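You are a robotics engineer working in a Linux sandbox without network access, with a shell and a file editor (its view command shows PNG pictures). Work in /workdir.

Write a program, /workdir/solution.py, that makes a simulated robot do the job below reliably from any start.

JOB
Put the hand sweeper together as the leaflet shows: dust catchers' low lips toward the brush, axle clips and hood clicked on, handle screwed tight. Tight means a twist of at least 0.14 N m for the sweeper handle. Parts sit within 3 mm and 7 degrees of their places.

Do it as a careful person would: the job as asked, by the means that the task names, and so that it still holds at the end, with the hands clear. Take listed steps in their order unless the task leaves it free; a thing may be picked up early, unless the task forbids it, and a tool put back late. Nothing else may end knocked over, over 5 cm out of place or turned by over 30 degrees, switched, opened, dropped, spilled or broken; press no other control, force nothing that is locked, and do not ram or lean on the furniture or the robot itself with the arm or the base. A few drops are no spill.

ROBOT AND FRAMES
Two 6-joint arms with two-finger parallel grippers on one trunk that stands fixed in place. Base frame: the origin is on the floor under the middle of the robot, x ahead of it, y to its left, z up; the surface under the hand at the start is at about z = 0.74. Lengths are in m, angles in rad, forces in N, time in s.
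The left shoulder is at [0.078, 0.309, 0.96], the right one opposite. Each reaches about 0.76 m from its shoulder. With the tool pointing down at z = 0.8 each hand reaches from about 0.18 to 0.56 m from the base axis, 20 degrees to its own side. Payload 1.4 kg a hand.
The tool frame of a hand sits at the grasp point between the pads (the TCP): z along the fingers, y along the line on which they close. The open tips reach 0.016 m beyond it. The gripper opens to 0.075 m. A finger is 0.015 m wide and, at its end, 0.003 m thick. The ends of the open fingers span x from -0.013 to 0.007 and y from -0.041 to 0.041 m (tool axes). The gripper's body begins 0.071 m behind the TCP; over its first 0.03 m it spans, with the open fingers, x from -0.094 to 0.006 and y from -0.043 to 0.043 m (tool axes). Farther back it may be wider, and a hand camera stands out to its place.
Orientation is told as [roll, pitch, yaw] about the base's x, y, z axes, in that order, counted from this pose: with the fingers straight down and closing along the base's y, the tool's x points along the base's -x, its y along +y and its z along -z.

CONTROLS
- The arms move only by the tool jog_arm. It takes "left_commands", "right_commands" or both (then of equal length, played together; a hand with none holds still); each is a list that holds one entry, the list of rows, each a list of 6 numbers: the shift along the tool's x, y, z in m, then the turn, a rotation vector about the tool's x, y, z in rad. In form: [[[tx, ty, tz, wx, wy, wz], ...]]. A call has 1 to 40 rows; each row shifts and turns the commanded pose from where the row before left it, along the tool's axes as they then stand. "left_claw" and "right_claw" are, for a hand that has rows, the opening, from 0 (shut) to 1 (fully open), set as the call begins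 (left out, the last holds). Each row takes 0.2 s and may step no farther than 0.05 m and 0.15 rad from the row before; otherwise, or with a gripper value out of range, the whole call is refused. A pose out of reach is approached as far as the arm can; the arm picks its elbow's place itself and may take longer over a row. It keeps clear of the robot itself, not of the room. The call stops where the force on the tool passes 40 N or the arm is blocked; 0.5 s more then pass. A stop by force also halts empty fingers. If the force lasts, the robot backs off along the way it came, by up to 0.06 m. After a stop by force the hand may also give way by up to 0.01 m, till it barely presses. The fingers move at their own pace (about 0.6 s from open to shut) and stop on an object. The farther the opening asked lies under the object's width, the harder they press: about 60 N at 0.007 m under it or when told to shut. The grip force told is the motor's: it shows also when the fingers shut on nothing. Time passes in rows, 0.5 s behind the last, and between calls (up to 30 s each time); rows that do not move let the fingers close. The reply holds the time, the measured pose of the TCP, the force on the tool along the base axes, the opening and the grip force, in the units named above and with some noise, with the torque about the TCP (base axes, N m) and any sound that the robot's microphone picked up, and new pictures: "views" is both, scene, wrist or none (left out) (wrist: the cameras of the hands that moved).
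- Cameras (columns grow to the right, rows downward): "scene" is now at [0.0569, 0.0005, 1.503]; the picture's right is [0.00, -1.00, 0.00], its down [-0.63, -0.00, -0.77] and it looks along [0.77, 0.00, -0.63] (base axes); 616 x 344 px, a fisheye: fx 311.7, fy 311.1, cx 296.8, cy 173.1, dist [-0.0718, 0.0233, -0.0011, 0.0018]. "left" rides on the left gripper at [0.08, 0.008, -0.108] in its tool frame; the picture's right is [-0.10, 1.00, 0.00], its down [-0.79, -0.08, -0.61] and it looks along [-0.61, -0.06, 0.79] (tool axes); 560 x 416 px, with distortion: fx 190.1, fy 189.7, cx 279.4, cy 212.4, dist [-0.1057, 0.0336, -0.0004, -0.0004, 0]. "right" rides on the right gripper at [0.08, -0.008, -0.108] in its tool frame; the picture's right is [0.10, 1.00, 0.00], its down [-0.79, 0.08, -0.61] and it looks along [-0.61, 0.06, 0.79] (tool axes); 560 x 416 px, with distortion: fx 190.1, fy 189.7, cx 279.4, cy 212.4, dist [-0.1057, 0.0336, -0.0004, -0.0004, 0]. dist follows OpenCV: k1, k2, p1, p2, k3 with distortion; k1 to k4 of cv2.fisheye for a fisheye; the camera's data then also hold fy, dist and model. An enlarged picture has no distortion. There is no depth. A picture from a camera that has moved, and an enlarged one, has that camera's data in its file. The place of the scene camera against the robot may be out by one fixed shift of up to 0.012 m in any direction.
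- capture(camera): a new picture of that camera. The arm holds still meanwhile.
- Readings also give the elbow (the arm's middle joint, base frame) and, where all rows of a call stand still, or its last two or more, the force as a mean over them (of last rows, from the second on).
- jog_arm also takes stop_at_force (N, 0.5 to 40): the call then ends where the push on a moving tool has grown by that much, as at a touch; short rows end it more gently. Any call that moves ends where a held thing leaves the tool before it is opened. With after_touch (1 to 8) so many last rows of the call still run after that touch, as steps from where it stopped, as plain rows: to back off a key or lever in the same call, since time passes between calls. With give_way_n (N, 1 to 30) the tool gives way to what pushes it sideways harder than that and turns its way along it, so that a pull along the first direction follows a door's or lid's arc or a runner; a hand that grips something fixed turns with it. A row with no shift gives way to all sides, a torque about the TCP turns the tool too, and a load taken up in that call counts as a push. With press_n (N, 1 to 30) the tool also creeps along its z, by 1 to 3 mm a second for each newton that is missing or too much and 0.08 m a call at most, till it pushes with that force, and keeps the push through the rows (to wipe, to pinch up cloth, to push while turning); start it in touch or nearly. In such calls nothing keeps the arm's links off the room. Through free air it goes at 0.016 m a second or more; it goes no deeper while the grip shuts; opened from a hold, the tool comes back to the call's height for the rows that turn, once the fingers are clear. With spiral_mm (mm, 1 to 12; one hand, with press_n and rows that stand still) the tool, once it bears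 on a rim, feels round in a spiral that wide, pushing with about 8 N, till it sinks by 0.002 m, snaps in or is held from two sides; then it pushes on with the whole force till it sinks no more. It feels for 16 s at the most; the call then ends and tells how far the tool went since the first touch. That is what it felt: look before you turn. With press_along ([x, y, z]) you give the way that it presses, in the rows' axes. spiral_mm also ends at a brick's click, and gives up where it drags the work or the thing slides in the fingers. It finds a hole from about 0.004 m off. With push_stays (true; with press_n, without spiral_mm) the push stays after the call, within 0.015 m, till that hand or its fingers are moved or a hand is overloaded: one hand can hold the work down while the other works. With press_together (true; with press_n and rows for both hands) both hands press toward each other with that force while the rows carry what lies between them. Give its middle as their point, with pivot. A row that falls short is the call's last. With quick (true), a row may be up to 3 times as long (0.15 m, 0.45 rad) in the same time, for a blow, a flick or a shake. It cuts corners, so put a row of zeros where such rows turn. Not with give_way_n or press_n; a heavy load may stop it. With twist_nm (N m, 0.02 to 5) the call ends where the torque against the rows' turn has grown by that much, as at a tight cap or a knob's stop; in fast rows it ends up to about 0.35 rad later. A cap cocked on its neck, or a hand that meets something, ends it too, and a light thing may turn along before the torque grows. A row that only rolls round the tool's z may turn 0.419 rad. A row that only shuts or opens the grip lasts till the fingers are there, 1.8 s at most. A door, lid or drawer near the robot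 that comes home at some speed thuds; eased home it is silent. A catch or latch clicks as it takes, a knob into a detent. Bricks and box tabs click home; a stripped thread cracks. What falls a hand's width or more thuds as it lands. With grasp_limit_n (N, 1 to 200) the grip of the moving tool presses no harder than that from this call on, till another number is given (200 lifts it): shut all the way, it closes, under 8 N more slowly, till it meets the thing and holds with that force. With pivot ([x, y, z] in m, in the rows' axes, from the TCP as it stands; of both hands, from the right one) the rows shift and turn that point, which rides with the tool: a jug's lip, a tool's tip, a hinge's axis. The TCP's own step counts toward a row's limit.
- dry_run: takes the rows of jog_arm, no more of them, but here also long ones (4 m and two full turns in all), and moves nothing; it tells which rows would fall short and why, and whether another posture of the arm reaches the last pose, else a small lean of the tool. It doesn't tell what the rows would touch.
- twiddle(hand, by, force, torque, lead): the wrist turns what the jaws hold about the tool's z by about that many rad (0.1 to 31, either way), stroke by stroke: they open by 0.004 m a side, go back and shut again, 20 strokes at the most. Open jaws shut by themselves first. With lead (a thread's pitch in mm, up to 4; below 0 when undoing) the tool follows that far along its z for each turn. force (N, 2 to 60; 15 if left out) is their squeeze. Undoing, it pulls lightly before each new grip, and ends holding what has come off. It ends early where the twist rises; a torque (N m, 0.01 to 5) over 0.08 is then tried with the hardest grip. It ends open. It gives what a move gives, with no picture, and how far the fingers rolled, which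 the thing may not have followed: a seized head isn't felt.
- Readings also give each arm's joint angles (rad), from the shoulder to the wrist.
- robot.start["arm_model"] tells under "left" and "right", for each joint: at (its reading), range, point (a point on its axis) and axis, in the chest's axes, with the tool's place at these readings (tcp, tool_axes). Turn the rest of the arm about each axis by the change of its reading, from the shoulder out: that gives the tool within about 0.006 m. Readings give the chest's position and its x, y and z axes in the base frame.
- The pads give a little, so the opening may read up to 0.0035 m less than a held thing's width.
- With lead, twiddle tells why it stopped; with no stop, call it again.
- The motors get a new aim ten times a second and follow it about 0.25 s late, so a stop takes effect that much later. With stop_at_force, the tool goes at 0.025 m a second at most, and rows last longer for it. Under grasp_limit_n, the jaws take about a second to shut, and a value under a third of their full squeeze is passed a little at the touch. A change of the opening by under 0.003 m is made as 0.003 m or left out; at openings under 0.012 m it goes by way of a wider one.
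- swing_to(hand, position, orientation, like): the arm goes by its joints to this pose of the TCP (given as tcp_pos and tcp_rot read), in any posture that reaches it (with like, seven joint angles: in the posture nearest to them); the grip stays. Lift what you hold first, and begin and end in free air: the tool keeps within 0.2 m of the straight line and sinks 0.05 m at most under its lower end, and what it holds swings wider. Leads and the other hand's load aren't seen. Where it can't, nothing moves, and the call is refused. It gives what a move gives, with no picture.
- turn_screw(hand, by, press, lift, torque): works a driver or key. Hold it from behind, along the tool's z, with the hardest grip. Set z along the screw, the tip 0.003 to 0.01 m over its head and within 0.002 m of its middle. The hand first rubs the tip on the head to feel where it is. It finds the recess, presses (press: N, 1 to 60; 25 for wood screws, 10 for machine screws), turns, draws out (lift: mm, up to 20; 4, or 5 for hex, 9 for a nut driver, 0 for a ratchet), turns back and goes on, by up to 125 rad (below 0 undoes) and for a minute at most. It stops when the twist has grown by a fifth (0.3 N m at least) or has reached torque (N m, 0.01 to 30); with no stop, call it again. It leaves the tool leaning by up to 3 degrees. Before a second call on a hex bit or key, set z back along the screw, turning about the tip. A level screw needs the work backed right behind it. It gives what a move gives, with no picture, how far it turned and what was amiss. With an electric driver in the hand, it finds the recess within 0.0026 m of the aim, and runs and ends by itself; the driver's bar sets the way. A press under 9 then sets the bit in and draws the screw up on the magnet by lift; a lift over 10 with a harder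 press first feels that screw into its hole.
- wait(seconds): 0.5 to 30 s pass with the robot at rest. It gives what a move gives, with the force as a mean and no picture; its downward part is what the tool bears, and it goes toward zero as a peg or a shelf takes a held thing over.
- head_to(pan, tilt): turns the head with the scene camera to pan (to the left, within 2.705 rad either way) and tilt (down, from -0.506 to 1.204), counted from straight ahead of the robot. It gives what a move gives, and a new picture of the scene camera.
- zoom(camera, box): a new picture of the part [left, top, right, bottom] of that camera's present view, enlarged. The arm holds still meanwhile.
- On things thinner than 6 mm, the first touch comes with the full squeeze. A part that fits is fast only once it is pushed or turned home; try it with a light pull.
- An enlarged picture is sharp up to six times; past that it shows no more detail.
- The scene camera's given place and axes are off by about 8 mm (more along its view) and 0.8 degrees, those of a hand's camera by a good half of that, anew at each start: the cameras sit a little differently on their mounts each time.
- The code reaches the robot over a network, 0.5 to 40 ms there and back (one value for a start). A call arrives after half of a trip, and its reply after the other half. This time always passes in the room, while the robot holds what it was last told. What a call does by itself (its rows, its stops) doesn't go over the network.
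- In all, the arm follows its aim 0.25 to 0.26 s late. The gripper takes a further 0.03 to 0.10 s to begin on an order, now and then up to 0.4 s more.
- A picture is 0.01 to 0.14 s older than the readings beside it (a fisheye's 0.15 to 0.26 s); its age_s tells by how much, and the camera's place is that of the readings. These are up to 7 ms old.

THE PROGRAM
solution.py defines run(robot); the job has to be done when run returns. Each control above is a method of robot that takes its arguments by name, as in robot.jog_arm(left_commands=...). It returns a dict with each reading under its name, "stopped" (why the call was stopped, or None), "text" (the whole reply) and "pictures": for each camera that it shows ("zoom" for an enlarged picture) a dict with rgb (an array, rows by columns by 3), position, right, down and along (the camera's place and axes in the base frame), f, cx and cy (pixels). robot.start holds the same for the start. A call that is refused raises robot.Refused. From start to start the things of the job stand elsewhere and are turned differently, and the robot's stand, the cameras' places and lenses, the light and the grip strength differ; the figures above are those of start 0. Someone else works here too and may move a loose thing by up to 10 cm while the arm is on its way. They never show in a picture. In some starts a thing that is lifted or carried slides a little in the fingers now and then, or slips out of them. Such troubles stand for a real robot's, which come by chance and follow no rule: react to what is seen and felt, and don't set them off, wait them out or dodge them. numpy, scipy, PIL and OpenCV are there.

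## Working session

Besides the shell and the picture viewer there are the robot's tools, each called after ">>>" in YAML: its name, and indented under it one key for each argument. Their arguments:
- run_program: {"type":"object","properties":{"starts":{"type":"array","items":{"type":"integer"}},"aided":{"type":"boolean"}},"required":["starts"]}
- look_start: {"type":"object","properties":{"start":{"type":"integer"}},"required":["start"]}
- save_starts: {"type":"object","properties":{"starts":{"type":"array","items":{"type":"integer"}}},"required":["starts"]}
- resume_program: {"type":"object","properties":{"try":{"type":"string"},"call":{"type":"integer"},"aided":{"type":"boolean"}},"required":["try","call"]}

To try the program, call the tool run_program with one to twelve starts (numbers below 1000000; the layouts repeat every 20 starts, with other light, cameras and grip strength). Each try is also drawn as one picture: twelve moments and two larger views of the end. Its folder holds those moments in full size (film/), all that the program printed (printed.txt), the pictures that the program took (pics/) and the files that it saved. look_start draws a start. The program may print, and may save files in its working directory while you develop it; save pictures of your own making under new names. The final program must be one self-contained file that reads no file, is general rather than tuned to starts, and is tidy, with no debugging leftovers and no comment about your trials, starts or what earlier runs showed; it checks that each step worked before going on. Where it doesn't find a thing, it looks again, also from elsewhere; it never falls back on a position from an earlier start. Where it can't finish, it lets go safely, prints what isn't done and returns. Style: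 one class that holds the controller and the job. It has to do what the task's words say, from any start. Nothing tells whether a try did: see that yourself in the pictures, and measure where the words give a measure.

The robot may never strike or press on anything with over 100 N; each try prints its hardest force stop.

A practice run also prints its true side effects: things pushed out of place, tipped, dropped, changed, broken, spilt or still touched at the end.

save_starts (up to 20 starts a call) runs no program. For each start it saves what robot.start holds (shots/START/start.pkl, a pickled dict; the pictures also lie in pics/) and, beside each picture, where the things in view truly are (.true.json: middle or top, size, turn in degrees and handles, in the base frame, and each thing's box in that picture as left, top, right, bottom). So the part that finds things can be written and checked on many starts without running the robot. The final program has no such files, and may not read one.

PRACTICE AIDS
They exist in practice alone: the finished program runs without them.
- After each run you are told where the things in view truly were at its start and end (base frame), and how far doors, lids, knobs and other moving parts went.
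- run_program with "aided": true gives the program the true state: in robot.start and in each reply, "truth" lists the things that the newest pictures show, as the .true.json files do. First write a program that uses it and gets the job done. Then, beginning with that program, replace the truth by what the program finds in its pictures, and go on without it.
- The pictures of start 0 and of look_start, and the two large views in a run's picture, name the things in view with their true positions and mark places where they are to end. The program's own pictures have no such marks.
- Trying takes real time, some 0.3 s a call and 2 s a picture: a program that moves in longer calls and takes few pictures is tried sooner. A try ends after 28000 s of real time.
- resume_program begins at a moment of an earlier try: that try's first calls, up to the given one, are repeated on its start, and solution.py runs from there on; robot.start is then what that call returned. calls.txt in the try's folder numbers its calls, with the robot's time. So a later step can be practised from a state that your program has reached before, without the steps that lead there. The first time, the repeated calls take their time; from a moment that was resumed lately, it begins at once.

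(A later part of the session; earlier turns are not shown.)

```bash
cd /workdir; cat src/a_geom.py src/b_model.py
```

```text
import collections
import contextlib
import functools
import itertools
import math
from types import SimpleNamespace

import cv2
import numpy as np
from scipy.spatial.transform import Rotation

X, Y, Z = np.eye(3)


# ---------------------------------------------------------------- rigid motions

def turn(vector):
    """Rotation matrix of a rotation vector given in degrees."""
    return Rotation.from_rotvec(np.array(vector, float), degrees=True).as_matrix()


def turn_of(matrix):
    """Rotation vector, in degrees, of a rotation matrix or a pose."""
    return Rotation.from_matrix(matrix[:3, :3]).as_rotvec(degrees=True)


def pose(place=(0, 0, 0), axes=np.eye(3)):
    result = np.eye(4)
    result[:3, :3], result[:3, 3] = axes, place
    return result


def inverse(a):
    return pose(-a[:3, :3].T @ a[:3, 3], a[:3, :3].T)


def carry(a, points):
    return np.asarray(points, float) @ a[:3, :3].T + a[:3, 3]


def shifted(a, shift):
    return pose(a[:3, 3] + shift, a[:3, :3])


def turned(a, vector, about=None):
    """Pose a, turned by a rotation vector about a point (its own origin if none)."""
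    about = a[:3, 3] if about is None else np.asarray(about, float)
    return pose(about, turn(vector)) @ pose(-about) @ a


def screw(six):
    return pose(six[:3], turn(six[3:]))


def screw_of(a):
    return np.r_[a[:3, 3], turn_of(a)]


def gap(a, b):
    """Shift and turn, along the common axes, that take pose a to pose b."""
    return np.r_[b[:3, 3] - a[:3, 3], turn_of(b[:3, :3] @ a[:3, :3].T)]


def unit(v):
    v = np.asarray(v, float)
    return v / (np.linalg.norm(v, axis=-1, keepdims=True) + 1e-12)


def norm(v):
    return float(np.linalg.norm(v))


# ---------------------------------------------------------------- shapes

WOOD, GREY, YELLOW, BLUE, WHITE, RED, BLACK, STEEL, TABLE, OLIVE, UNKNOWN = range(11)
PAINTS = np.array([[170, 140, 100], [98, 103, 112], [210, 175, 45], [55, 92, 145],
                   [180, 180, 176], [170, 50, 50], [36, 36, 38], [135, 135, 135],
                   [105, 125, 145], [110, 90, 40], [90, 90, 90]], float)
VIVID = (YELLOW, BLUE)
# How the paints look, in light and in shade, once the board is brought to its own colour.
PALETTE = [(WOOD, (170, 140, 100)), (WOOD, (90, 70, 48)), (WHITE, (110, 113, 92)), (WHITE, (190, 195, 160)),
           (YELLOW, (85, 58, 12)), (YELLOW, (200, 158, 50)), (RED, (90, 28, 14)), (RED, (170, 75, 60)),
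           (RED, (205, 135, 122)), (TABLE, (134, 152, 143)), (TABLE, (80, 94, 92)), (BLUE, (35, 42, 60)),
           (BLUE, (55, 85, 115)), (BLACK, (30, 26, 22)), (BLACK, (42, 42, 36)), (GREY, (88, 90, 86))]


def loft(lower, upper, paint, round_=False, drawn=True):
    """A convex solid between two rings of points. Only drawn solids give edges to fit."""
    lower, upper = np.array(lower, float), np.array(upper, float)
    count = len(lower)
    corners = np.r_[lower, upper]
    low2, up2 = np.roll(lower, -1, 0), np.roll(upper, -1, 0)
    normals = unit(np.r_[np.cross(up2 - lower, upper - low2),
                         [np.cross(lower, low2).sum(0), np.cross(upper, up2).sum(0)]])
    anchors = np.r_[(lower + low2 + upper + up2) / 4, [lower.mean(0), upper.mean(0)]]
    normals *= np.sign(((anchors - corners.mean(0)) * normals).sum(1))[:, None]
    sides = normals[:count]
    caps = [np.tile(normals[count + i], (count, 1)) for i in (0, 1)]
    edges = np.concatenate([np.stack([lower, low2, sides, caps[0]], 1),
                            np.stack([upper, up2, sides, caps[1]], 1),
                            np.stack([lower, upper, sides, np.roll(sides, 1, 0)], 1)])
    smooth = np.r_[np.zeros(2 * count, bool), np.full(count, round_)]
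    keep = slice(None) if drawn else slice(0)
    return SimpleNamespace(planes=np.c_[normals, (normals * anchors).sum(1)], corners=corners,
                           edges=edges[keep], smooth=smooth[keep], paint=paint)


def box(xs, ys, zs, paint, drawn=True):
    ring = [(xs[0], ys[0]), (xs[1], ys[0]), (xs[1], ys[1]), (xs[0], ys[1])]
    return loft(*[[(x, y, z) for x, y in ring] for z in zs], paint, drawn=drawn)


def prism(outline, ys, paint):
    """An outline of (x, z) points, drawn out along y."""
    return loft(*[[(x, y, z) for x, z in outline] for y in ys], paint)


def rod(axis, through, ends, radii, paint, sides=24, drawn=True, rims=(True, True)):
    """A cylinder or cone along axis 0, 1 or 2. rims tells which of its ends show as edges."""
    angles = (np.arange(sides) + 0.5) * 2 * np.pi / sides
    rings = [np.roll(np.c_[np.full(sides, end), r * np.cos(angles), r * np.sin(angles)], axis, 1)
             + through for end, r in zip(ends, np.broadcast_to(radii, 2))]
    solid = loft(*rings, paint, round_=True)
    keep = np.repeat([*rims, True], sides) & drawn
    solid.edges, solid.smooth = solid.edges[keep], solid.smooth[keep]
    return solid


def around(middle, half):
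    return middle - half, middle + half


def shape(solids):
    """Solids packed into arrays for ray casting."""
    most = max(len(s.planes) for s in solids)
    dots = np.concatenate([np.linspace(a, b, int(norm(b - a) / 10) + 2) for s in solids for a, b in s.edges[:, :2]]
                          + [s.corners for s in solids])
    return SimpleNamespace(
        dots=dots[np.unique(np.rint(dots / 3), axis=0, return_index=True)[1]],
        planes=np.array([np.r_[s.planes, np.tile(s.planes[-1], (most - len(s.planes), 1))]
                         for s in solids], np.float32),
        low=np.array([s.corners.min(0) for s in solids], np.float32),
        high=np.array([s.corners.max(0) for s in solids], np.float32),
        middle=(dots.min(0) + dots.max(0)) / 2, hulls=[s.corners for s in solids],
        edges=np.concatenate([s.edges for s in solids]),
        smooth=np.concatenate([s.smooth for s in solids]),
        paints=np.array([s.paint for s in solids]))


def cast(bodies, origin, rays):
    """Depth, surface normal, paint and body number where rays first meet (shape, pose) bodies."""
    depth, normal = np.full(len(rays), 1e5), np.tile(Z, (len(rays), 1))
    paint, owner = np.full(len(rays), TABLE), np.full(len(rays), -1)
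    for number, (form, place) in enumerate(bodies):
        start = carry(inverse(place), origin).astype(np.float32)
        ways = (rays @ place[:3, :3] + 1e-9).astype(np.float32)
        a, b = (form.low.min(0) - start) / ways, (form.high.max(0) - start) / ways
        near = np.flatnonzero(np.minimum(a, b).max(1).clip(0) <= np.maximum(a, b).min(1))
        enter, leave = np.float32(0), np.float32(1e5)
        for k in range(3):
            a = (form.low[:, k] - start[k]) / ways[near, k, None]
            b = (form.high[:, k] - start[k]) / ways[near, k, None]
            enter, leave = np.maximum(enter, np.minimum(a, b)), np.minimum(leave, np.maximum(a, b))
        ray, solid = np.nonzero(enter <= leave)
        ray = near[ray]
        slope = np.einsum('pkc,pc->pk', form.planes[solid, :, :3], ways[ray])
        reach = (form.planes[:, :, 3] - form.planes[:, :, :3] @ start)[solid] / (slope + 1e-12)
        entries = np.where(slope < 0, reach, -1e9)
        face, first = entries.argmax(1), entries.max(1)
        hit = (first <= np.where(slope >= 0, reach, 1e9).min(1)) & (first > 0) & (first < depth[ray])
        order = np.flatnonzero(hit)
        order = order[np.argsort(-first[order])]
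        ray, solid = ray[order], solid[order]
        depth[ray], paint[ray], owner[ray] = first[order], form.paints[solid], number
        normal[ray] = form.planes[solid, face[order], :3] @ place[:3, :3].T
    return depth, normal, paint, owner


def clearance(bodies, points, radii, far=12.0):
    """The least room between balls and (shape, pose) bodies, told up to far."""
    least = far
    for form, place in bodies:
        local, reach = carry(inverse(place), points), far + radii[:, None]
        near = np.flatnonzero(((local > form.low.min(0) - reach) & (local < form.high.max(0) + reach)).all(1))
        local = local[near]
        outside = np.maximum(form.low - local[:, None], local[:, None] - form.high).clip(0)
        apart = np.linalg.norm(outside, axis=2)
        point, solid = np.nonzero(apart < reach[near])
        if len(point):
            planes = form.planes[solid]
            depth = (np.einsum('pkc,pc->pk', planes[:, :, :3], local[point]) - planes[:, :, 3]).max(1)
            room = np.where(depth > 0, np.maximum(depth, apart[point, solid]), depth)
            least = min(least, float((room - radii[near[point]]).min()))
    return least


# ---------------------------------------------------------------- the kit (mm)
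# The board's axes are the working frame: x away from the robot, y to its left, z up from its top.

SIDES = (1, -1)
ORIGIN = (0, 0, 0)
BOARD_HALF = np.array([160, 410])
TABLE_TOP = -9
NEST = (40, 0, 0)
AXLE_HEIGHT = 20.5
WHEEL_STANDS = [(-110.5, y, AXLE_HEIGHT) for y in (90, 30, -30, -90)]
ROLLER_STAND = (-120.5, -265.3, 20.2)
COMB_STANDS = [(-55.1, -265.4, 2), (-15.1, -265.4, 2)]
HANDLE_STAND = (125, -365, 4)
SEARCHED = (200, 500)


def board_shape():
    solids = [box((-160, 160), (-410, 410), (TABLE_TOP, 0), WOOD),
              box((-159, 159), (-409, 409), (-40, -0.5), WOOD, drawn=False),
              box((-260, 420), (-600, 700), (-40, TABLE_TOP), TABLE, drawn=False),
              box((-68, -2.2), around(-265.4, 85.2), (0, 9.7), WOOD),
              box(around(HANDLE_STAND[0], 20.1), around(HANDLE_STAND[1], 20.1), (0, 15.7), WOOD)]
    cradles = [(stand, 7.5, 13.6) for stand in WHEEL_STANDS] + [(ROLLER_STAND, 76, 82.2)]
    for s in SIDES:
        for t in SIDES:
            solids += [box((NEST[0] + t * 76.9, NEST[0] + t * 86.3), (s * 85.3, s * 106.7), (0, 9.7), WOOD),
                       box((NEST[0] + t * 51.4, NEST[0] + t * 72.8), (s * 110.7, s * 120.2), (0, 9.7), WOOD),
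                       box(around(60 + t * 25, 11.7), (-245 + s * 45.4, -245 + s * 66), (0, 7.3), WOOD)]
        for (x, y, _), inner, outer in cradles:
            ys = (y + s * inner, y + s * outer)
            solids.append(box(around(x, 9.7), ys, (0, 17.5), WOOD))
            solids += [box((x + t * 4.5, x + t * 9.7), ys, (17.5, 22.6), WOOD) for t in SIDES]
    return shape(solids)


def frame_shape():
    solids = []
    for s in SIDES:
        solids += [box((s * 72.1, s * 76), (-110, 110), (0, 28), GREY),
                   box((s * 30, s * 72.1), (-76, 76), (0, 4), GREY),
                   box((-72.1, 72.1), (s * 107, s * 110), (0, 28), GREY)]
        for ys, notches in (((s * 76, s * 86.1), (-36, 0, 36)), ((s * 102, s * 107), (-36, 36))):
            solids.append(box((-72.1, 72.1), ys, (0, 17.7), GREY))
            starts = [(-72.1, -72.1)] + [(x + 3.4, x + 5) for x in notches]
            ends = [(x - 3.4, x - 5) for x in notches] + [(72.1, 72.1)]
            for (a, a_top), (b, b_top) in zip(starts, ends):
                solids.append(prism([(a, 17.7), (b, 17.7), (b, 26), (b_top, 28), (a_top, 28), (a, 26)], ys, GREY))
        for t in SIDES:
            peg, ys = (t * 58, s * 81, 0), (s * 71, s * 76)
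            solids += [rod(2, peg, (28, 31.8), 2.4, GREY, 12), rod(2, peg, (31.8, 34.6), (2.4, 1.2), GREY, 12),
                       box(around(t * 25, 4.55), ys, (0, 16), GREY)]
            cheek = ((4.55, 16), (1.8, 16), (1.8, 26), (2.9, 28), (4.55, 28))
            solids += [prism([(t * 25 + u * x, z) for x, z in cheek], ys, GREY) for u in SIDES]
    return shape(solids)


def wheel_shape():
    return shape([rod(1, ORIGIN, (-4, 4), 20, BLACK), rod(1, ORIGIN, (-6.6, 6.6), 14.6, WHITE),
                  rod(1, ORIGIN, (-12.3, 12.3), 3, STEEL, 12)]
                 + [rod(1, ORIGIN, (s * 4, s * 6), (20, 18), BLACK) for s in SIDES])


def roller_shape():
    return shape([rod(1, ORIGIN, (-50, 50), 18.5, BLACK, rims=(False, False)),
                  rod(1, ORIGIN, (-68, 68), 8.1, YELLOW), rod(1, ORIGIN, (-74.9, 74.9), 7.3, BLACK),
                  rod(1, ORIGIN, (-83.6, 83.6), 3, STEEL, 12)]
                 + [rod(1, ORIGIN, (s * 68, s * 69.7), (8.1, 7.35), YELLOW) for s in SIDES]
                 + [rod(1, ORIGIN, (s * 83.6, s * 84.8), (3, 2), STEEL, 12) for s in SIDES])


def clip_shape():
    return shape([box((-68.1, 68.1), (-4.9, 4.9), (0, 5.8), YELLOW),
                  box((-15.8, 15.8), (-2.7, 2.7), (5.8, 24.6), YELLOW)]
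                 + [box(around(x, 2.3), (-4, 4), (-3, 0), YELLOW) for x in (-36, 0, 36)]
                 + [rod(2, (s * 58, 0, 0), (-0.02, 5.82), 2.8, BLACK, 12) for s in SIDES])


def comb_shape():
    return shape([box((-1.45, 1.45), (-75.5, 75.5), (8, 17.9), BLUE),
                  box((-1.45, 1.45), (-15.8, 15.8), (17.9, 35.9), BLUE),
                  box((-1, 1), (-70, 70), (0, 8), UNKNOWN, drawn=False)]
                 + [box((-1.45, 1.45), (s * 70, s * 75.4), (0, 8), BLUE) for s in SIDES])


def catcher_shape():
    """Its low lip is at +x."""
    return shape([box((-20.35, 20.35), (-74.9, 74.9), (0, 2), WHITE),
                  box((-20.35, -18), (-74.9, 74.9), (2, 22), WHITE),
                  box((18, 20.35), (-74.9, 74.9), (2, 6.7), WHITE),
                  box((-17.4, 12), (-2.3, 2.3), (2, 45.9), WHITE)]
                 + [box((-18, 18), (s * 72.6, s * 74.9), (2, 22), WHITE) for s in SIDES])


def hood_shape():
    rings = [[(x, y, z), (-x, y, z), (-x, -y, z), (x, -y, z)] for x, y, z in ((79.4, 113.9, 0.5), (78.4, 112.3, 36.8))]
    return shape([loft(*rings, RED), rod(2, ORIGIN, (36.8, 56.5), 13.8, BLACK, rims=(True, False)),
                  rod(2, ORIGIN, (56.5, 56.6), 13.8, STEEL), rod(2, ORIGIN, (56.6, 56.65), 7.2, BLACK)])


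def handle_shape():
    """From the tip of its thread upward."""
    profile = [((0, 2), (3.3, 4.8), BLACK, (True, False)), ((2, 12), 4.8, BLACK, (False, False)),
               ((12, 23), 11, STEEL, (True, False)), ((23, 27.5), (11, 8), STEEL, (False, False)),
               ((27.5, 53), 8, STEEL, (False, False)), ((53, 56), (12.2, 13.2), BLACK, (True, False)),
               ((56, 128), 13.2, BLACK, (False, False)), ((128, 133), (13.2, 9.6), BLACK, (False, True))]
    return shape([rod(2, ORIGIN, ends, radii, paint, rims=rims) for ends, radii, paint, rims in profile])


# ---------------------------------------------------------------- hands and arms

DOWN = np.diag([-1.0, 1.0, -1.0])
PAD = np.array([-2.0, 0.0, 10.0])
FINGER_FRONT = 6.5
FINGER_CUTS = np.array([(16, -6.8, 2.45), (-11.5, -26.5, 7.35), (-38, -43, 18.4), (-60, -93, 27.4)])  # z, back, thick
FRICTION = np.array([7.5, 11.0, 8.5, 6.5, 5.5, 5.0]) / 1000
BACKLASH = 0.004
STIFFNESS = np.array([80.0, 80.0, 80.0, 10.0, 10.0, 10.0])
JOINT_LOW = np.array([-2.5, -1.5, 0.2, -1.27, -1.5, -2.04])
JOINT_HIGH = np.array([2.5, 2.0, 2.75, 1.76, 1.5, 2.04])


@functools.lru_cache(maxsize=64)
def hand_shape(opening):
    solids = [box((-94, 10), (-46, 46), (-101, -62), UNKNOWN, drawn=False),
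              rod(2, (-44.5, 0, 0), (-270, -101), 42, UNKNOWN, 12, drawn=False),
              box((-15, 85), (-14, 14), (-142, -116), UNKNOWN, drawn=False),
              box((72, 110), (-24, 24), (-138, -109), UNKNOWN, drawn=False)]
    for s in SIDES:
        inner = s * (opening / 2 + 0.23)
        rings = [[(FINGER_FRONT, inner, z), (FINGER_FRONT, inner + s * thick, z),
                  (back, inner + s * thick, z), (back, inner, z)] for z, back, thick in FINGER_CUTS]
        solids += [loft(a, b, BLACK) for a, b in zip(rings, rings[1:])]
        solids.append(box((-94, 10), (inner - s * 3, inner + s * 28), (-72, -52), UNKNOWN, drawn=False))
    return shape(solids)


@functools.lru_cache(maxsize=None)
def hand_balls(opening):
    """Centres and radii of balls that cover the hand, in the tool's axes."""
    balls = [(88, s * 5, -119, 24) for s in SIDES] + [(x, 0, -128, 11) for x in range(0, 80, 15)]
    balls += [(-44.5, 0, z, 44) for z in range(-125, -280, -30)]
    balls += [(x, y, z, 11) for x in np.linspace(-87, 0, 7) for y in np.linspace(-38, 38, 6) for z in (-72, -95)]
    for z in (16, 14, 11, 8, 4, 0, -5, -11, -18, -25, -32, -39, -46, -53, -60, -68):
        back, thick = (np.interp(-z, -FINGER_CUTS[:, 0], FINGER_CUTS[:, k]) for k in (1, 2))
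        balls += [(x, s * (opening / 2 + out), z, max(-z - 5, 0) / 15) for s in SIDES for out in (0, thick)
                  for x in np.linspace(back, FINGER_FRONT, 4 + int(-back / 12))]
    balls = np.array(balls, float)
    return balls[:, :3], balls[:, 3]


TIPS = hand_balls(0)[0][:, 2] > 5
JAW_PLAY = 13


def first_joint(side):
    return np.array([60.0, 300.0 if side == 'left' else -300.0, 960.0])


def joints_of(side, tool):
    """The six joint angles for a tool pose in the base frame, and how far the arm stretches for it."""
    x, y, z = tool[:3, :3].T
    wrist = tool[:3, 3] - 166.1 * z - 44.5 * x - first_joint(side)
    swing = math.atan2(wrist[1], wrist[0])
    out = np.array([math.cos(swing), math.sin(swing), 0])
    pitch = math.atan2(z @ out, z[2]) % math.tau
    far, high = wrist @ out - 20 - 74 * math.sin(pitch), wrist[2] - 74 * math.cos(pitch)
    stretch = math.hypot(far, high)
    elbow = math.acos(max(-1, min(0.975, (stretch ** 2 - 264 ** 2 - 252.2 ** 2) / (2 * 264 * 252.2))))
    shoulder = math.atan2(far, high) - math.atan2(252.2 * math.sin(elbow), 264 + 252.2 * math.cos(elbow))
    hinge = Z * math.sin(pitch) - out * math.cos(pitch)
    aside = math.asin(max(-1, min(1, z[1] * out[0] - z[0] * out[1])))
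    return np.array([swing, shoulder, elbow, pitch - shoulder - elbow, aside,
                     math.atan2(-y @ hinge, -x @ hinge)]), stretch


def tool_of(side, joints):
    a = np.degrees(joints)
    links = ((first_joint(side), Z), (20 * X, Y), (264 * Z, Y), (252.2 * Z, Y), (74 * Z, -X), (166.1 * Z, -Z))
    turns = turn([axis * angle for (_, axis), angle in zip(links, a)])
    tool = np.eye(4)
    for (offset, _), axes in zip(links, turns):
        tool = tool @ pose(offset, axes)
    return tool @ pose(44.5 * X)


def trunk_room(side, joints):
    """How near the hand's camera and body come to the space that the robot keeps clear round its trunk."""
    centres = carry(tool_of(side, joints), [(87, 0, -117), (-49, 0, -78)])
    beyond = np.c_[centres[:, 0], np.abs(centres[:, 1]), centres[:, 2]] - (159, 276, 853)
    return (np.linalg.norm(beyond.clip(0), axis=1) - (17, 70)).min()


def give(side, joints, point, push):
    """How far the aim must lie beyond the springy joints for a point of the tool to push upward (N)."""
    tool = tool_of(side, joints) @ pose(point)
    rates = np.array([gap(tool, tool_of(side, joints + nudge) @ pose(point)) for nudge in np.eye(6) * 1e-5]) * 1e5
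    return push * rates[:, 2] / 1000 / STIFFNESS


# ---------------------------------------------------------------- kinds of parts

PITCHES = (-20, -10, 0, 10, 20, 30, 40, 48)
FIRST_TURN = 30
HALF_TURN = pose(axes=turn(180 * Z))


def grasps(deepest, closing, approach, width, final=False, cost=0.0, pitches=PITCHES, liked=15, leeway=25):
    """Ways to hold a part, each a tool pose in its axes, with the fingertips reaching as far as deepest."""
    found = []
    for y in (closing, -closing):
        for pitch in pitches:
            axes = np.array([np.cross(y, approach), y, approach]).T @ turn(-pitch * Y)
            beyond = max((np.array([x, 0, FINGER_CUTS[0, 0]]) - PAD) @ axes.T @ approach
                         for x in (FINGER_FRONT, FINGER_CUTS[0, 1]))
            found.append(SimpleNamespace(tool=pose(deepest - axes @ PAD - beyond * approach, axes), width=width,
                                         way=approach, final=final, onward=[],
                                         cost=cost + ((pitch - liked) / leeway) ** 2))
    return found


def altered(thing, **changes):
    return SimpleNamespace(**{**vars(thing), **changes})


def kind(name, form, paints, lies, holds, goals, period=180, spin=None, lean=(3, 3), entry=10, drop=0,
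         clicks=False, leaning=(), flat=(), weight=0.0):
    """A kind of part.

    lies are its resting poses on a flat top, period the yaw after which it looks the same, and spin the axis
    that it is round about. goals are its places in the frame. It first meets the frame at entry above them,
    and is let go at drop above them.
    """
    flat, leaning = list(flat or lies[:1]), list(leaning)
    twins = [pose(axes=turn(yaw * Z) @ turn(roll * Y)) for yaw in range(0, 360, 15 if spin == 2 else period)
             for roll in ((0, -15, 15, -30, 30) if spin == 1 else (0,))]
    return SimpleNamespace(**locals())


def lying(height, axis=Z, angle=0):
    return pose((0, 0, height), turn(axis * angle))


WHEEL = kind('wheel', wheel_shape(), [BLACK], [lying(20), lying(11.5, X, 70)],
             grasps((0, 0, 5), Y, -Z, 13.2, final=True, pitches=(0, 10, 20, 30))
             + [hold for s in SIDES for hold in grasps((0, s * 6, 0), X, s * Y, 40, cost=2)],
             [pose((x, y, AXLE_HEIGHT)) for y in (94, -94) for x in (36, -36)],
             spin=1, entry=28, drop=3.5)
ROLLER = kind('brush roller', roller_shape(), [BLACK], [lying(18.5)],
              grasps((0, 0, -8), X, -Z, 37, final=True, liked=10),
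              [pose((0, 0, AXLE_HEIGHT))], spin=1, entry=15, weight=0.3)
ON_ITS_SIDE = [lying(5.2, X, 96.5), lying(5.2, X, -96.5)]
CLIP = kind('axle clip', clip_shape(), [YELLOW], ON_ITS_SIDE + [lying(7.3)],
            grasps((0, 0, 9), Y, -Z, 5.4, final=True, liked=10, leeway=13)
            + [hold for s in SIDES for x in (-58, -48, 48, 58) for hold in grasps((x, s * 3.4, 2.9), Z, s * Y, 5.8)]
            + [hold for roll, z in ((0, 10), (50, 12), (-50, 12), (90, 15), (-90, 15), (110, 19), (-110, 19))
               for hold in grasps((0, 2.2 * np.sign(roll), z), X, turn(roll * X) @ -Z, 31.6, cost=2 + (z > 15),
                                  pitches=PITCHES + (44, 52, 56))],
            [pose((0, y, 28)) for y in (81, -81)], lean=(14, 3), entry=10, clicks=True,
            leaning=[lying(5, X, roll) for roll in (62, -62)], flat=ON_ITS_SIDE + [lying(3)])
CATCHER = kind('dust catcher', catcher_shape(), [WHITE], [lying(0)],
               grasps((-2.7, 0, 29), Y, -Z, 4.6, final=True)
               + grasps((-2.7, 0, 29), X, -Z, 29.4, final=True, cost=3),
               [pose((51, 0, 4), turn(180 * Z)), pose((-51, 0, 4))], period=360, lean=(3, 12), entry=31)
COMB = kind('brush comb', comb_shape(), [BLUE], [shifted(lying(1.5, Y, 90), -18 * X), lying(0)],
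            grasps((0, 0, 21), Y, -Z, 31.6, final=True) + grasps((0, 0, 21), X, -Z, 2.9, final=True, cost=3)
            + [hold for s in SIDES for y in (-50, 50) for hold in grasps((s * 1.7, y, 9), Z, s * X, 17.9, cost=3)]
            + [hold for s in SIDES for hold in grasps((s * 1.7, 0, 27), Y, s * X, 31.6, cost=2)],
            [pose((x, 0, 16)) for x in (25, -25)], entry=18)
HOOD = kind('hood', hood_shape(), [RED], [lying(0)],
            [hold for yaw in range(0, 180, 30) for hold in
             grasps((0, 0, 39), turn(yaw * Z) @ Y, -Z, 28, final=True, cost=min(yaw, 180 - yaw) / 30,
                    liked=10, leeway=9)],
            [pose((0, 0, 22))], entry=10, clicks=True, weight=2.1)
HANDLE = kind('handle', handle_shape(), [BLACK], [lying(11, Y, 86)],
              [SimpleNamespace(tool=pose(72 * Z, axes) @ pose((5, 0, -2)), width=26.8, way=axes[:, 2], final=True,
                               onward=[pose(axes=turn(-FIRST_TURN * Z))], cost=((tilt - 55) / 20) ** 2)
               for tilt in (45, 55, 65) for axes in [turn(-tilt * Y) @ DOWN]]
              + [hold for way in (X, Y, -X) for hold in grasps(10 * way + 108 * Z, np.cross(Z, way), way, 26.8, cost=2)],
              [pose((0, 0, 65.8))], period=360, spin=2, entry=13, drop=7.3, weight=1.0)
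LEAFLET = (WHEEL, ROLLER, CLIP, CATCHER, COMB, HOOD, HANDLE)


def upright(sort, place, up=Z):
    """The same pose of a round part, rolled so that its z is as near to up as can be."""
    if sort.spin != 1 or abs(place[:3, 1] @ up) > 0.99:
        return place
    y = place[:3, 1]
    x = unit(np.cross(y, up))
    return pose(place[:3, 3], np.array([x, y, np.cross(x, y)]).T)
```

```bash
cd /workdir; sed -n 1,450p src/d_job.py
```

```text
# ---------------------------------------------------------------- the job

ROW_GRAIN = np.repeat([0.1, 0.01], 3)  # The robot takes rows in whole steps of so many mm and degrees.
WRIST_BOX = (160, 80, 400, 260)
FINGER_BOX = (160, 150, 400, 328)
MEETING = (410, 0, 865)
REST = {'left': (230, 480, 990), 'right': (260, -345, 985)}
SCOUTING = ((60, 270), (-60, 270), (-20, 60))
TIGHT = 0.14
FREE_TWIST = 0.07
SEATING_PUSH = 3.5
ASIDES = np.array([0 * X, 0 * X, X, -X, Y, -Y, 1.8 * X, -1.8 * X])
THREAD_PUSH = 2.5
THREAD_SQUEEZE = 22
PULLING_PUSH = 3
PULLING_COST = 32
MOST_SETBACKS = 8
ENOUGH_EDGES = 70
SURROUNDINGS = shape([box((205, 400), (-900, 900), (-40, 400), UNKNOWN),
                      box((-400, 400), (-900, -560), (-40, 900), UNKNOWN)])


class Setback(Exception):
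    """A step didn't come out as it should."""


def holds(arm, hold):
    """Whether the fingers are as far apart as on a part in this hold."""
    return max(hold.width - 4.5, 0.3 * hold.width) < arm.opening < hold.width + 1.5


def sits(sort, place, seat):
    """Whether a part in this pose lies in a seat, any way round that looks the same."""
    misses = (gap(seat, upright(sort, place @ twin, seat[:3, 2])) for twin in sort.twins)
    return any(norm(miss[:3]) < 3.5 and norm(miss[3:]) < 6 for miss in misses)


class SweeperJob:
    """Puts the sweeper together, steering each hand by what its own camera sees."""

    def __init__(self, robot):
        self.robot, self.heard = robot, ''
        self.board = pose((470, 120, 749))
        self.doubt = np.diag(np.r_[10, 10, 4, 0.3, 0.3, 1, np.tile(np.radians([0.8, 1, 1.5, 2, 2, 2]), 2)] ** 2)
        self.left, self.right = self.arms = [
            SimpleNamespace(side=side, slots=slice(first, first + 6), offsets=np.zeros(6), lead=np.zeros(6),
                            lags=np.array([-FRICTION, FRICTION]), joints=np.zeros(6), load=None, push=0,
                            parked=False, astray=False, unsure=False, unseen=0)
            for side, first in (('left', 6), ('right', 12))]
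        self.read(robot.start)
        for arm in self.arms:
            arm.aim, arm.goal, arm.seen_at = arm.told, arm.joints, arm.joints
            arm.lens = view_of(robot.start['pictures'][arm.side])
            arm.mount = arm.told_mount = inverse(arm.told) @ arm.lens.told
        self.ground = SimpleNamespace(form=board_shape(), pose=pose())
        self.frame = SimpleNamespace(form=frame_shape(), pose=pose(NEST))
        stands = ([(WHEEL, stand) for stand in WHEEL_STANDS] + [(COMB, stand) for stand in COMB_STANDS]
                  + [(ROLLER, ROLLER_STAND), (HANDLE, HANDLE_STAND)])
        self.parts = [SimpleNamespace(kind=sort, form=sort.form, pose=stand and pose(stand), goal=None,
                                      stands=bool(stand), failed=collections.Counter())
                      for sort, stand in stands + [(sort, None) for sort in (HOOD, CATCHER, CATCHER, CLIP, CLIP)]]

    # ------------------------------------------------------------ moving

    def read(self, reply):
        self.heard += reply.get('heard') or ''
        for arm in self.arms:
            axes = Rotation.from_euler('xyz', reply[arm.side + '_tcp_rot']).as_matrix() @ DOWN
            arm.opening = reply[arm.side + '_gripper_width'] * 1000
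            arm.angles = reply[arm.side + '_joint angles']
            arm.twist = reply[arm.side + '_wrist_torque'][2]
            arm.force = np.array(reply.get(arm.side + '_mean force', reply[arm.side + '_ft_force']))
            self.note_pose(arm, pose(np.array(reply[arm.side + '_tcp_pos']) * 1000, axes))

    def note_pose(self, arm, told):
        swing, arm.told, arm.joints = arm.joints[0], told, joints_of(arm.side, told)[0]
        arm.play = np.clip(arm.joints[0] - swing, -BACKLASH, BACKLASH)
        arm.joints[0] -= arm.play
        if arm.load:
            arm.load.pose = self.where(arm) @ arm.grip

    def where(self, arm, joints=None):
        """The tool's true pose over the board, for joint angles as the motors tell them."""
        return inverse(self.board) @ tool_of(arm.side, (arm.joints if joints is None else joints) + arm.offsets)

    def joints_for(self, arm, tool):
        return joints_of(arm.side, self.board @ tool)[0] - arm.offsets

    def send(self, arm, aims, opening=None, **options):
        """Lead the commanded pose through the joint angles in aims."""
        rows = []
        for joints in aims:
            end = tool_of(arm.side, np.clip(joints, JOINT_LOW, JOINT_HIGH))
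            whole = gap(arm.aim, end)
            for count in range(int(max(norm(whole[:3]) / 48, norm(whole[3:]) / 8.3)) + 1, 0, -1):
                step = np.round(screw_of(inverse(arm.aim) @ end) / count / ROW_GRAIN) * ROW_GRAIN
                arm.aim = arm.aim @ screw(step)
                rows.append([*step[:3] / 1000, *np.radians(step[3:])])
        if opening is not None:
            options[arm.side + '_claw'] = float(np.clip(opening / 75, 0, 1))
        for first in range(0, len(rows), 40):
            reply = self.robot.jog_arm(**{arm.side + '_commands': [rows[first:first + 40]]}, **options)
            self.read(reply)
            trouble = reply['stopped'] or next((reply[key] for key in reply
                                                if 'out of reach' in key and not arm.astray), None)
            if trouble:
                for each in self.arms:
                    each.aim, each.goal, each.lead, each.astray = each.told, each.joints, np.zeros(6), True
                raise Setback(f'the {arm.side} arm stopped: {trouble}')

    def bearing(self, arm):
        """What the aim needs on top to bear the load's weight and to push down as wanted."""
        point, weight = (arm.grip[:3, 3], arm.load.kind.weight) if arm.load else (PAD, 0)
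        return give(arm.side, arm.goal, point, weight - arm.push) if weight or arm.push else 0

    def drive(self, arm, path, pace=1.0, free=True, **options):
        """Ease along a path of joint angles, leading each joint by its friction, which free moves tell."""
        path, arm.parked = np.array([arm.goal] + list(path)), False
        tools = [tool_of(arm.side, joints) for joints in path]
        steps = np.array([gap(a, b) for a, b in zip(tools, tools[1:])])
        lengths = np.maximum(np.linalg.norm(steps[:, :3], axis=1) / 42, np.linalg.norm(steps[:, 3:], axis=1) / 7.5)
        marks = np.r_[0, np.cumsum(lengths + 1e-6)]
        count = int(marks[-1] * 1.57 / pace) + 1
        aims = []
        for mark in marks[-1] * (1 - np.cos(np.pi * np.arange(1, count + 1) / count)) / 2:
            joints = np.array([np.interp(mark, marks, column) for column in path.T])
            arm.lead = np.clip(arm.lead + 4 * (joints - arm.goal), *arm.lags)
            arm.goal = joints
            aims.append(joints + arm.lead + self.bearing(arm))
        self.send(arm, aims, **options)
        if free:
            steady = (arm.lags == arm.lead) & ((path[-1] - path[max(len(path) - 3, 0)]) * [[-1], [1]] > 0.015)
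            arm.lags = arm.lags + 0.25 * steady * np.clip(arm.goal - arm.joints, -0.008, 0.008)

    def line(self, arm, start, end):
        """Joint angles along the straight way between two tool poses."""
        first, last = self.joints_for(arm, start), self.joints_for(arm, end)
        count = int(max(norm(end[:3, 3] - start[:3, 3]) / 15, np.abs(last - first).max() / 0.1)) + 1
        path = []
        for share in np.arange(1, count + 1) / count:
            axes = self.where(arm, first + share * (last - first))[:3, :3]
            path.append(self.joints_for(arm, pose(start[:3, 3] + share * (end[:3, 3] - start[:3, 3]), axes)))
        return path

    def move(self, arm, tool, pace=0.2, **options):
        self.drive(arm, self.line(arm, self.where(arm, arm.goal), tool), pace, **options)

    def shift(self, arm, way, pace=0.2):
        self.move(arm, shifted(self.where(arm, arm.goal), way), pace, free=False)

    def rates(self, arm):
        """How the load's pose changes with each joint."""
        return np.transpose([gap(arm.load.pose, self.where(arm, arm.joints + nudge) @ arm.grip)
                             for nudge in np.eye(6) * 1e-5]) * 1e5

    def rest_joints(self, arm):
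        """Aim each joint at where it stands, in the middle of its friction."""
        arm.goal, arm.lead = arm.joints, np.r_[arm.play, arm.lags.mean(0)[1:]]

    def square_up(self, arm, place):
        """Coax the wrist through its friction till the load is neither aside of a place nor turned from it.

        The shoulder's swing stays as it is: it has play, which only a picture tells.
        """
        rates = self.rates(arm)
        measure = np.array([np.r_[unit(rates[:3, 0]), 0, 0, 0], np.r_[0, 0, 0, 1.3 * Z]])
        lead = np.zeros(6)
        for _ in range(6):
            self.rest_joints(arm)
            miss = measure @ gap(arm.load.pose, place)
            if np.abs(miss).max() < 0.25:
                break
            step = np.r_[0, 0, 0, 0, np.linalg.solve(measure @ rates[:, 4:], miss)]
            way, lag = np.sign(step), np.where(step > 0, arm.lags[1], arm.lags[0])
            lead = np.where(np.abs(step) > 0.001, way * np.maximum(way * lead + 0.0015, way * lag - 0.001), arm.lead)
            self.send(arm, [arm.goal + step + lead + self.bearing(arm)])
        self.rest_joints(arm)

    def glide(self, arm, place):
        """A step of the load down to a place, by two joints that never turn back, so their friction stays the same."""
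        rates, way = self.rates(arm)[:3], gap(arm.load.pose, place)[:3]
        if way[2] < 0:
            pitch = min(np.linalg.lstsq(rates[:, [1, 3]], way, rcond=None)[0][1], 0)
            step = np.array([0, (way[2] - rates[2, 3] * pitch) / rates[2, 1], 0, pitch, 0, 0])
            arm.lead[[1, 3]] = arm.lags[1, 1], arm.lags[0, 3]
            self.send(arm, [arm.goal + share * step + arm.lead + self.bearing(arm) for share in (0.5, 0.9, 1)])
            arm.goal = arm.goal + step

    def set_jaws(self, arm, opening, rows=3, **options):
        self.send(arm, [joints_of(arm.side, arm.aim)[0]] * rows, opening, **options)

    def travel(self, arm, tool, **options):
        """Up, across just above whatever is in the way, and down to a tool pose."""
        start = self.where(arm, arm.goal)
        opening = max(arm.opening, options.get('opening', 0))
        wanted = min(22, self.room(arm, start, opening, 25) + 25) if norm(gap(start, tool)[:3]) < 30 else 22
        for height in np.arange(min(start[2, 3], tool[2, 3]), 260, 15):
            a, b = (shifted(end, Z * max(height - end[2, 3], 0)) for end in (start, tool))
            across = self.line(arm, a, b)
            if all(self.room(arm, self.where(arm, joints), opening, 25) > wanted
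                   for joints in [self.joints_for(arm, a)] + across):
                break
        self.drive(arm, self.line(arm, start, a) + across + self.line(arm, b, tool), **options)

    def park(self, arm):
        """Take a hand out of the way. After a stop, this also makes its commanded pose known again."""
        if not arm.parked:
            self.travel(arm, inverse(self.board) @ pose(REST[arm.side], DOWN))
        if arm.astray:
            self.read(self.robot.swing_to(hand=arm.side, position=[value / 1000 for value in REST[arm.side]],
                                          orientation=[0, 0, 0], like=list(arm.angles)))
            arm.aim, arm.goal, arm.lead = pose(REST[arm.side], DOWN), arm.joints, np.zeros(6)
        arm.parked, arm.astray = True, False

    def room(self, arm, tool, opening, far=8, alone=False):
        """How near the hand, with its load, would come to the things on the board."""
        centres, radii = hand_balls(round(opening))
        if arm.load:
            centres = np.r_[centres, carry(arm.grip, arm.load.form.dots)]
            radii = np.r_[radii, np.zeros(len(arm.load.form.dots))]
        other = self.other(arm)
        bodies = self.bodies(arm.load, other.load) if alone else self.bodies(arm.load) + [self.hand(other)]
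        return clearance(bodies, carry(tool, centres), radii, far)

    def other(self, arm):
        return self.right if arm is self.left else self.left

    # ------------------------------------------------------------ seeing

    def bodies(self, *without):
        return [(thing.form, thing.pose) for thing in [self.ground, self.frame] + self.parts
                if thing.pose is not None and all(thing is not other for other in without)]

    def hand(self, arm):
        return hand_shape(round(arm.opening, 1)), self.where(arm)

    def hands(self):
        return [self.hand(arm) for arm in self.arms]

    def picture(self, camera, frame=None):
        if frame is None:
            return view_of(self.robot.capture(camera=camera)['pictures'][camera])
        return view_of(self.robot.zoom(camera=camera, box=[float(edge) for edge in frame])['pictures']['zoom'])

    def find_mount(self, arm):
        """Where the hand's camera really sits, from the look of the fingers."""
        self.set_jaws(arm, 70)
        view = self.picture(arm.side, FINGER_BOX)
        view.pose = arm.mount
        fit = wide_fit(view, [(hand_shape(round(arm.opening, 1)), pose())], [], arm.mount, [4, 4, 8, .3, .3, .3])
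        arm.mount = inverse(fit.motion) @ arm.mount
        return fit

    def survey(self, first=False):
        """Enlarged views of both halves of the board from the head, with the hands out of the way."""
        for arm in self.arms:
            self.park(arm)
        whole = view_of(self.robot.head_to(pan=0.25, tilt=1.0)['pictures']['scene'])
        whole.pose, whole.hidden_by = inverse(self.board) @ whole.told, self.hands()
        fit = wide_fit(whole, self.bodies(), [], pose(), [45, 45, 5, .7, .7, 3] if first else [12, 12, 12, .7, .7, 1])
        if fit.share < 0.5:
            raise Setback('the work board is not in sight')
        whole.pose = inverse(fit.motion) @ whole.pose
        if first:
            seen, eye = whole.told @ inverse(whole.pose), whole.told[:3, 3]
            place = eye + (seen[:3, 3] - eye) * (self.board[2, 3] - eye[2]) / (seen[2, 3] - eye[2])
            self.board = pose((place + seen[:3, 3]) / 2 * [1, 1, 0] + self.board[2, 3] * Z, turn(turn_of(seen) * Z))
        views = []
        for middle in pixels_of(whole, [(0, 230, 0), (0, -210, 0)]):
            view = self.picture('scene', np.r_[middle - 92, np.minimum(middle + 92, whole.size)])
            axes = whole.pose[:3, :3] @ whole.told[:3, :3].T @ view.told[:3, :3]
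            view.pose, view.hidden_by = pose(whole.pose[:3, 3], axes), self.hands()
            fit = wide_fit(view, self.bodies(), [], pose(), [5, 5, 8, .7, .7, .7])
            view.pose = inverse(fit.motion) @ view.pose
            views.append(view)
        return views

    def scout(self, arm, far, aside):
        """A view from a hand's camera, held high over its own side of the board."""
        self.park(self.other(arm))
        self.travel(arm, pose((far, aside if arm is self.left else -aside, 170), turn(-30 * Y) @ DOWN))
        return self.look(arm)

    def spot_missing(self, views):
        for part in self.parts:
            if part.pose is None:
                fits = [fit for view in views for fit in [spot(view, part.kind, self.bodies())] if fit]
                fit = max(fits, key=lambda fit: fit.worth, default=None)
                if fit and fit.share > 0.5 and fit.count > 25:
                    part.pose = fit.pose

    def search(self):
        """Look for the missing parts from the head, and then from closer by."""
        self.spot_missing(self.survey())
        for arm, (far, aside) in itertools.product(self.arms, SCOUTING):
            if any(part.pose is None for part in self.parts):
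                self.spot_missing([self.scout(arm, far, aside)])

    def sensitivity(self, arm):
        """How the tool's true pose changes with the board's pose and the joints' offsets."""
        tool, table = self.where(arm), np.zeros((6, 18))
        table[:, :6] = np.transpose([gap(tool, screw(nudge) @ tool) for nudge in np.eye(6) * 1e-3]) * 1e3
        table[:, arm.slots] = np.transpose([gap(tool, self.where(arm, arm.joints + nudge))
                                            for nudge in np.eye(6) * 1e-5]) * 1e5
        return table

    def framing(self, arm, part):
        """The part of a hand camera's picture that holds the fingertips, their surroundings and a part."""
        local = carry(inverse(self.where(arm) @ arm.mount) @ part.pose, part.form.dots)
        pixels = to_pixels(arm.lens, local[local[:, 2] > 0.4 * np.linalg.norm(local, axis=1)])
        pixels = np.r_[pixels - 25, pixels + 25, np.reshape(WRIST_BOX, (2, 2))].clip(0, arm.lens.size)
        return np.r_[pixels.min(0), pixels.max(0)]

    def look(self, arm, part=None):
        """A picture from a hand's camera, enlarged round a part if one is given, that tells where the hand is."""
        view = self.picture(arm.side, part and self.framing(arm, part))
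        self.note_pose(arm, view.told @ inverse(arm.told_mount))
        drift = np.zeros(18)
        drift[:3] = 0.4
        drift[arm.slots] = np.minimum(0.002 + 0.01 * np.abs(arm.joints - arm.seen_at).max(), 0.007)
        self.doubt, arm.seen_at = self.doubt + np.diag(drift ** 2), arm.joints
        view.sure = self.take_bearings(arm, view) or bool(part and self.take_bearings(arm, self.picture(arm.side)))
        view.pose, view.hidden_by = self.where(arm) @ arm.mount, self.hands()
        return view

    def take_bearings(self, arm, view):
        """Correct the board's pose and the joints' offsets by the fixed things in a view (a Kalman step)."""
        table, tool = self.sensitivity(arm), self.where(arm)
        view.pose, view.hidden_by = tool @ arm.mount, self.hands()
        marks = [self.ground, self.frame] + [part for part in self.parts
                                             if part.goal is not None and part.kind.spin is None]
        fit = None
        for more in (0, 1, 3):
            doubt = self.doubt + np.diag(np.r_[np.full(3, 3.0), 0, 0, 0.3, np.full(12, 0.005)] * more) ** 2
            trial = wide_fit(view, [(mark.form, mark.pose) for mark in marks], self.bodies(*marks), pose(tool[:3, 3]),
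                             1.2 * np.sqrt(np.diag(table @ doubt @ table.T)))
            if not fit or trial.share > fit.share + 0.06:
                fit, before = trial, doubt
            if fit.share > 0.66 or fit.count < ENOUGH_EDGES / 2:
                break
        if fit.share < 0.55 or fit.count < ENOUGH_EDGES:
            return False
        noise = fit.doubt + np.diag([0.1, 0.1, 0.1, 0.05, 0.05, 0.05]) ** 2
        gain, so_far = before @ table.T @ np.linalg.inv(table @ before @ table.T + noise), np.zeros(18)
        for _ in range(3):
            step = gain @ (gap(self.where(arm), inverse(fit.motion) @ tool) + table @ so_far) - so_far
            self.board, so_far = self.board @ inverse(screw(step[:6])), so_far + step
            for each in self.arms:
                each.offsets = each.offsets + step[each.slots]
        self.doubt = before - gain @ table @ before
        for each in self.arms:
            self.note_pose(each, each.told)
        return True

    def refit(self, view, part, shift, tilt):
        """Measure a part's pose anew. Tells whether it was seen."""
        shift, tilt = ((1.2, 1, 0.2), 0.2) if part.stands else (shift, tilt)
        fit = fit_part(view, part.kind, part.pose, self.bodies(part), shift, tilt)
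        seen = fit.share > 0.52 and fit.count > 20
        if seen:
            part.pose = fit.pose
        return seen

    def find_again(self, view, part):
        """Measure a loose part whose pose is only roughly known, or find where it has gone to."""
        if part.stands and self.refit(view, part, 0, 0):
            return
        sort, bodies, part.stands = part.kind, self.bodies(part), False
        fits = [fit_loose(view, sort, part.pose, bodies, 4)]
        if fits[0].share < 0.75 or fits[0].count < 30:
            fits += filter(None, [spot(view, sort, bodies)])
        best = max(fits, key=lambda fit: fit.worth)
        twins = sorted([best.pose, best.pose @ HALF_TURN], key=lambda twin: norm(gap(part.pose, twin)[3:]))
        twins = twins if sort is CATCHER else twins[:1]
        best = max((fit_loose(view, sort, twin, bodies, 2) for twin in twins), key=lambda fit: fit.worth)
        if best.share < 0.55 or best.count < 25:
            part.pose = None
            raise Setback(f'the {sort.name} is not where it was')
        part.pose = best.pose

    def refit_frame(self, view):
        """The frame has a little play in its nest, and takes the fitted parts along."""
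        fitted = [part for part in self.parts if part.goal is not None]
        rigid = [self.frame] + [part for part in fitted if part.kind.clicks]
        fit = fine_fit([view], [(thing.form, thing.pose) for thing in rigid], self.bodies(*rigid), self.frame.pose,
                       [0.7, 0.7, 0.4, 0.05, 0.05, 0.25], reaches=(4, 2))
        if fit.share > 0.5:
            for thing in [self.frame] + fitted:
                thing.pose = fit.motion @ thing.pose

    def refit_load(self, view, arm, slack=1.0):
        """Measure how the hand holds its load, which may have slid or swung between the pads."""
        part, pad, best = arm.load, shifted(self.where(arm), self.where(arm)[:3, :3] @ PAD), None
        for wide in (slack, 4):
            spread = np.minimum(wide * np.array([1.5, 0.6, 1.5, 1, 3, 1]), [9, 1, 9, 1.5, 20, 1.5])
            fit = wide_fit(view, [(part.form, part.pose)], self.bodies(part), pad, spread)
            if not best or fit.share > best.share + 0.08:
                best = fit
            if best.share > 0.62:
                break
        seen = best.share > 0.38 and best.count > 15
        if seen:
            part.pose = upright(part.kind, best.motion @ part.pose, part.pose[:3, 2])
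            arm.grip = inverse(self.where(arm)) @ part.pose
        return seen

    # ------------------------------------------------------------ planning

    def strain(self, arm, tool):
        """How near a tool pose lies to the end of the arm's range: 0 well within, over 5 beyond it."""
        joints, stretch = joints_of(arm.side, self.board @ tool)
        joints = joints - arm.offsets
        spare = np.minimum(joints - JOINT_LOW, JOINT_HIGH - joints)
        spare[2] = 1 if stretch > 200 else 0
        return max((stretch - 470) / 7.5, (0.25 - spare.min()) * 28, (22 - trunk_room(arm.side, joints)) / 2.5, 0)

    def ways(self, part, place, pairs):
        """Those (arm, hold) pairs with which a part can be taken from or put at a pose, each with its cost."""
        found, bodies = [], self.bodies(part) + [(SURROUNDINGS, pose())]
        for arm, hold in pairs:
            tool, lenient = place @ hold.tool, 1.0 * (arm.load is part)
            if (place[:3, :3] @ hold.way)[2] > -0.4:
                continue
            strain = 0
            for each in (tool, shifted(tool, 30 * Z), *(place @ onward @ hold.tool for onward in hold.onward)):
                strain = max(strain, self.strain(arm, each)) if strain < 5 + lenient else strain
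            if strain < 5 + lenient:
                centres, radii = hand_balls(round(hold.width + JAW_PLAY))
                room = clearance(bodies, carry(tool, centres[~TIPS]), radii[~TIPS], 8)
                tips = clearance(bodies, carry(tool, centres[TIPS]) + 3 * Z, radii[TIPS], 8)
                if room > 1.5 - 1.5 * lenient and tips > 1.8 - 1.5 * lenient:
                    cost = (hold.cost + strain + strain ** 2 / 5 + max(8 - room, 0) + 2 * max(3.5 - tips, 0)
                            + part.failed[arm.side, id(hold)])
                    found.append(SimpleNamespace(arm=arm, hold=hold, place=place, cost=cost))
        return found

    def meeting(self, part, giver, taker):
        """The cost and the pose in the air at which a part can go from one hand to the other, or None."""
        centres, radii = hand_balls(round(taker.hold.width + JAW_PLAY))
        hand = hand_shape(round(giver.hold.width + JAW_PLAY)), giver.hold.tool
        if clearance([hand], carry(taker.hold.tool, centres), radii) < 9:
            return None
        left, right = (way.hold.tool[:3, 2] for way in sorted((giver, taker), key=lambda way: way.arm.side))
        across, up = unit(right - left), -unit(right + left)
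        axes, choices = np.array([np.cross(across, up), across, up]), []
        for pitch, yaw, roll in itertools.product((-40, -20, 0), (-25, 0, 25), (-15, 0, 15)):
            place = inverse(self.board) @ pose(MEETING, turn(yaw * Z) @ turn(pitch * Y) @ turn(roll * X) @ axes)
            strain = sum(self.strain(way.arm, shifted(place @ way.hold.tool, -back * place[:3, :3] @ way.hold.way))
                         for way in (giver, taker) for back in (0, 50))
            choices.append((strain + (abs(pitch + 20) + abs(yaw) + abs(roll)) / 40, place))
```

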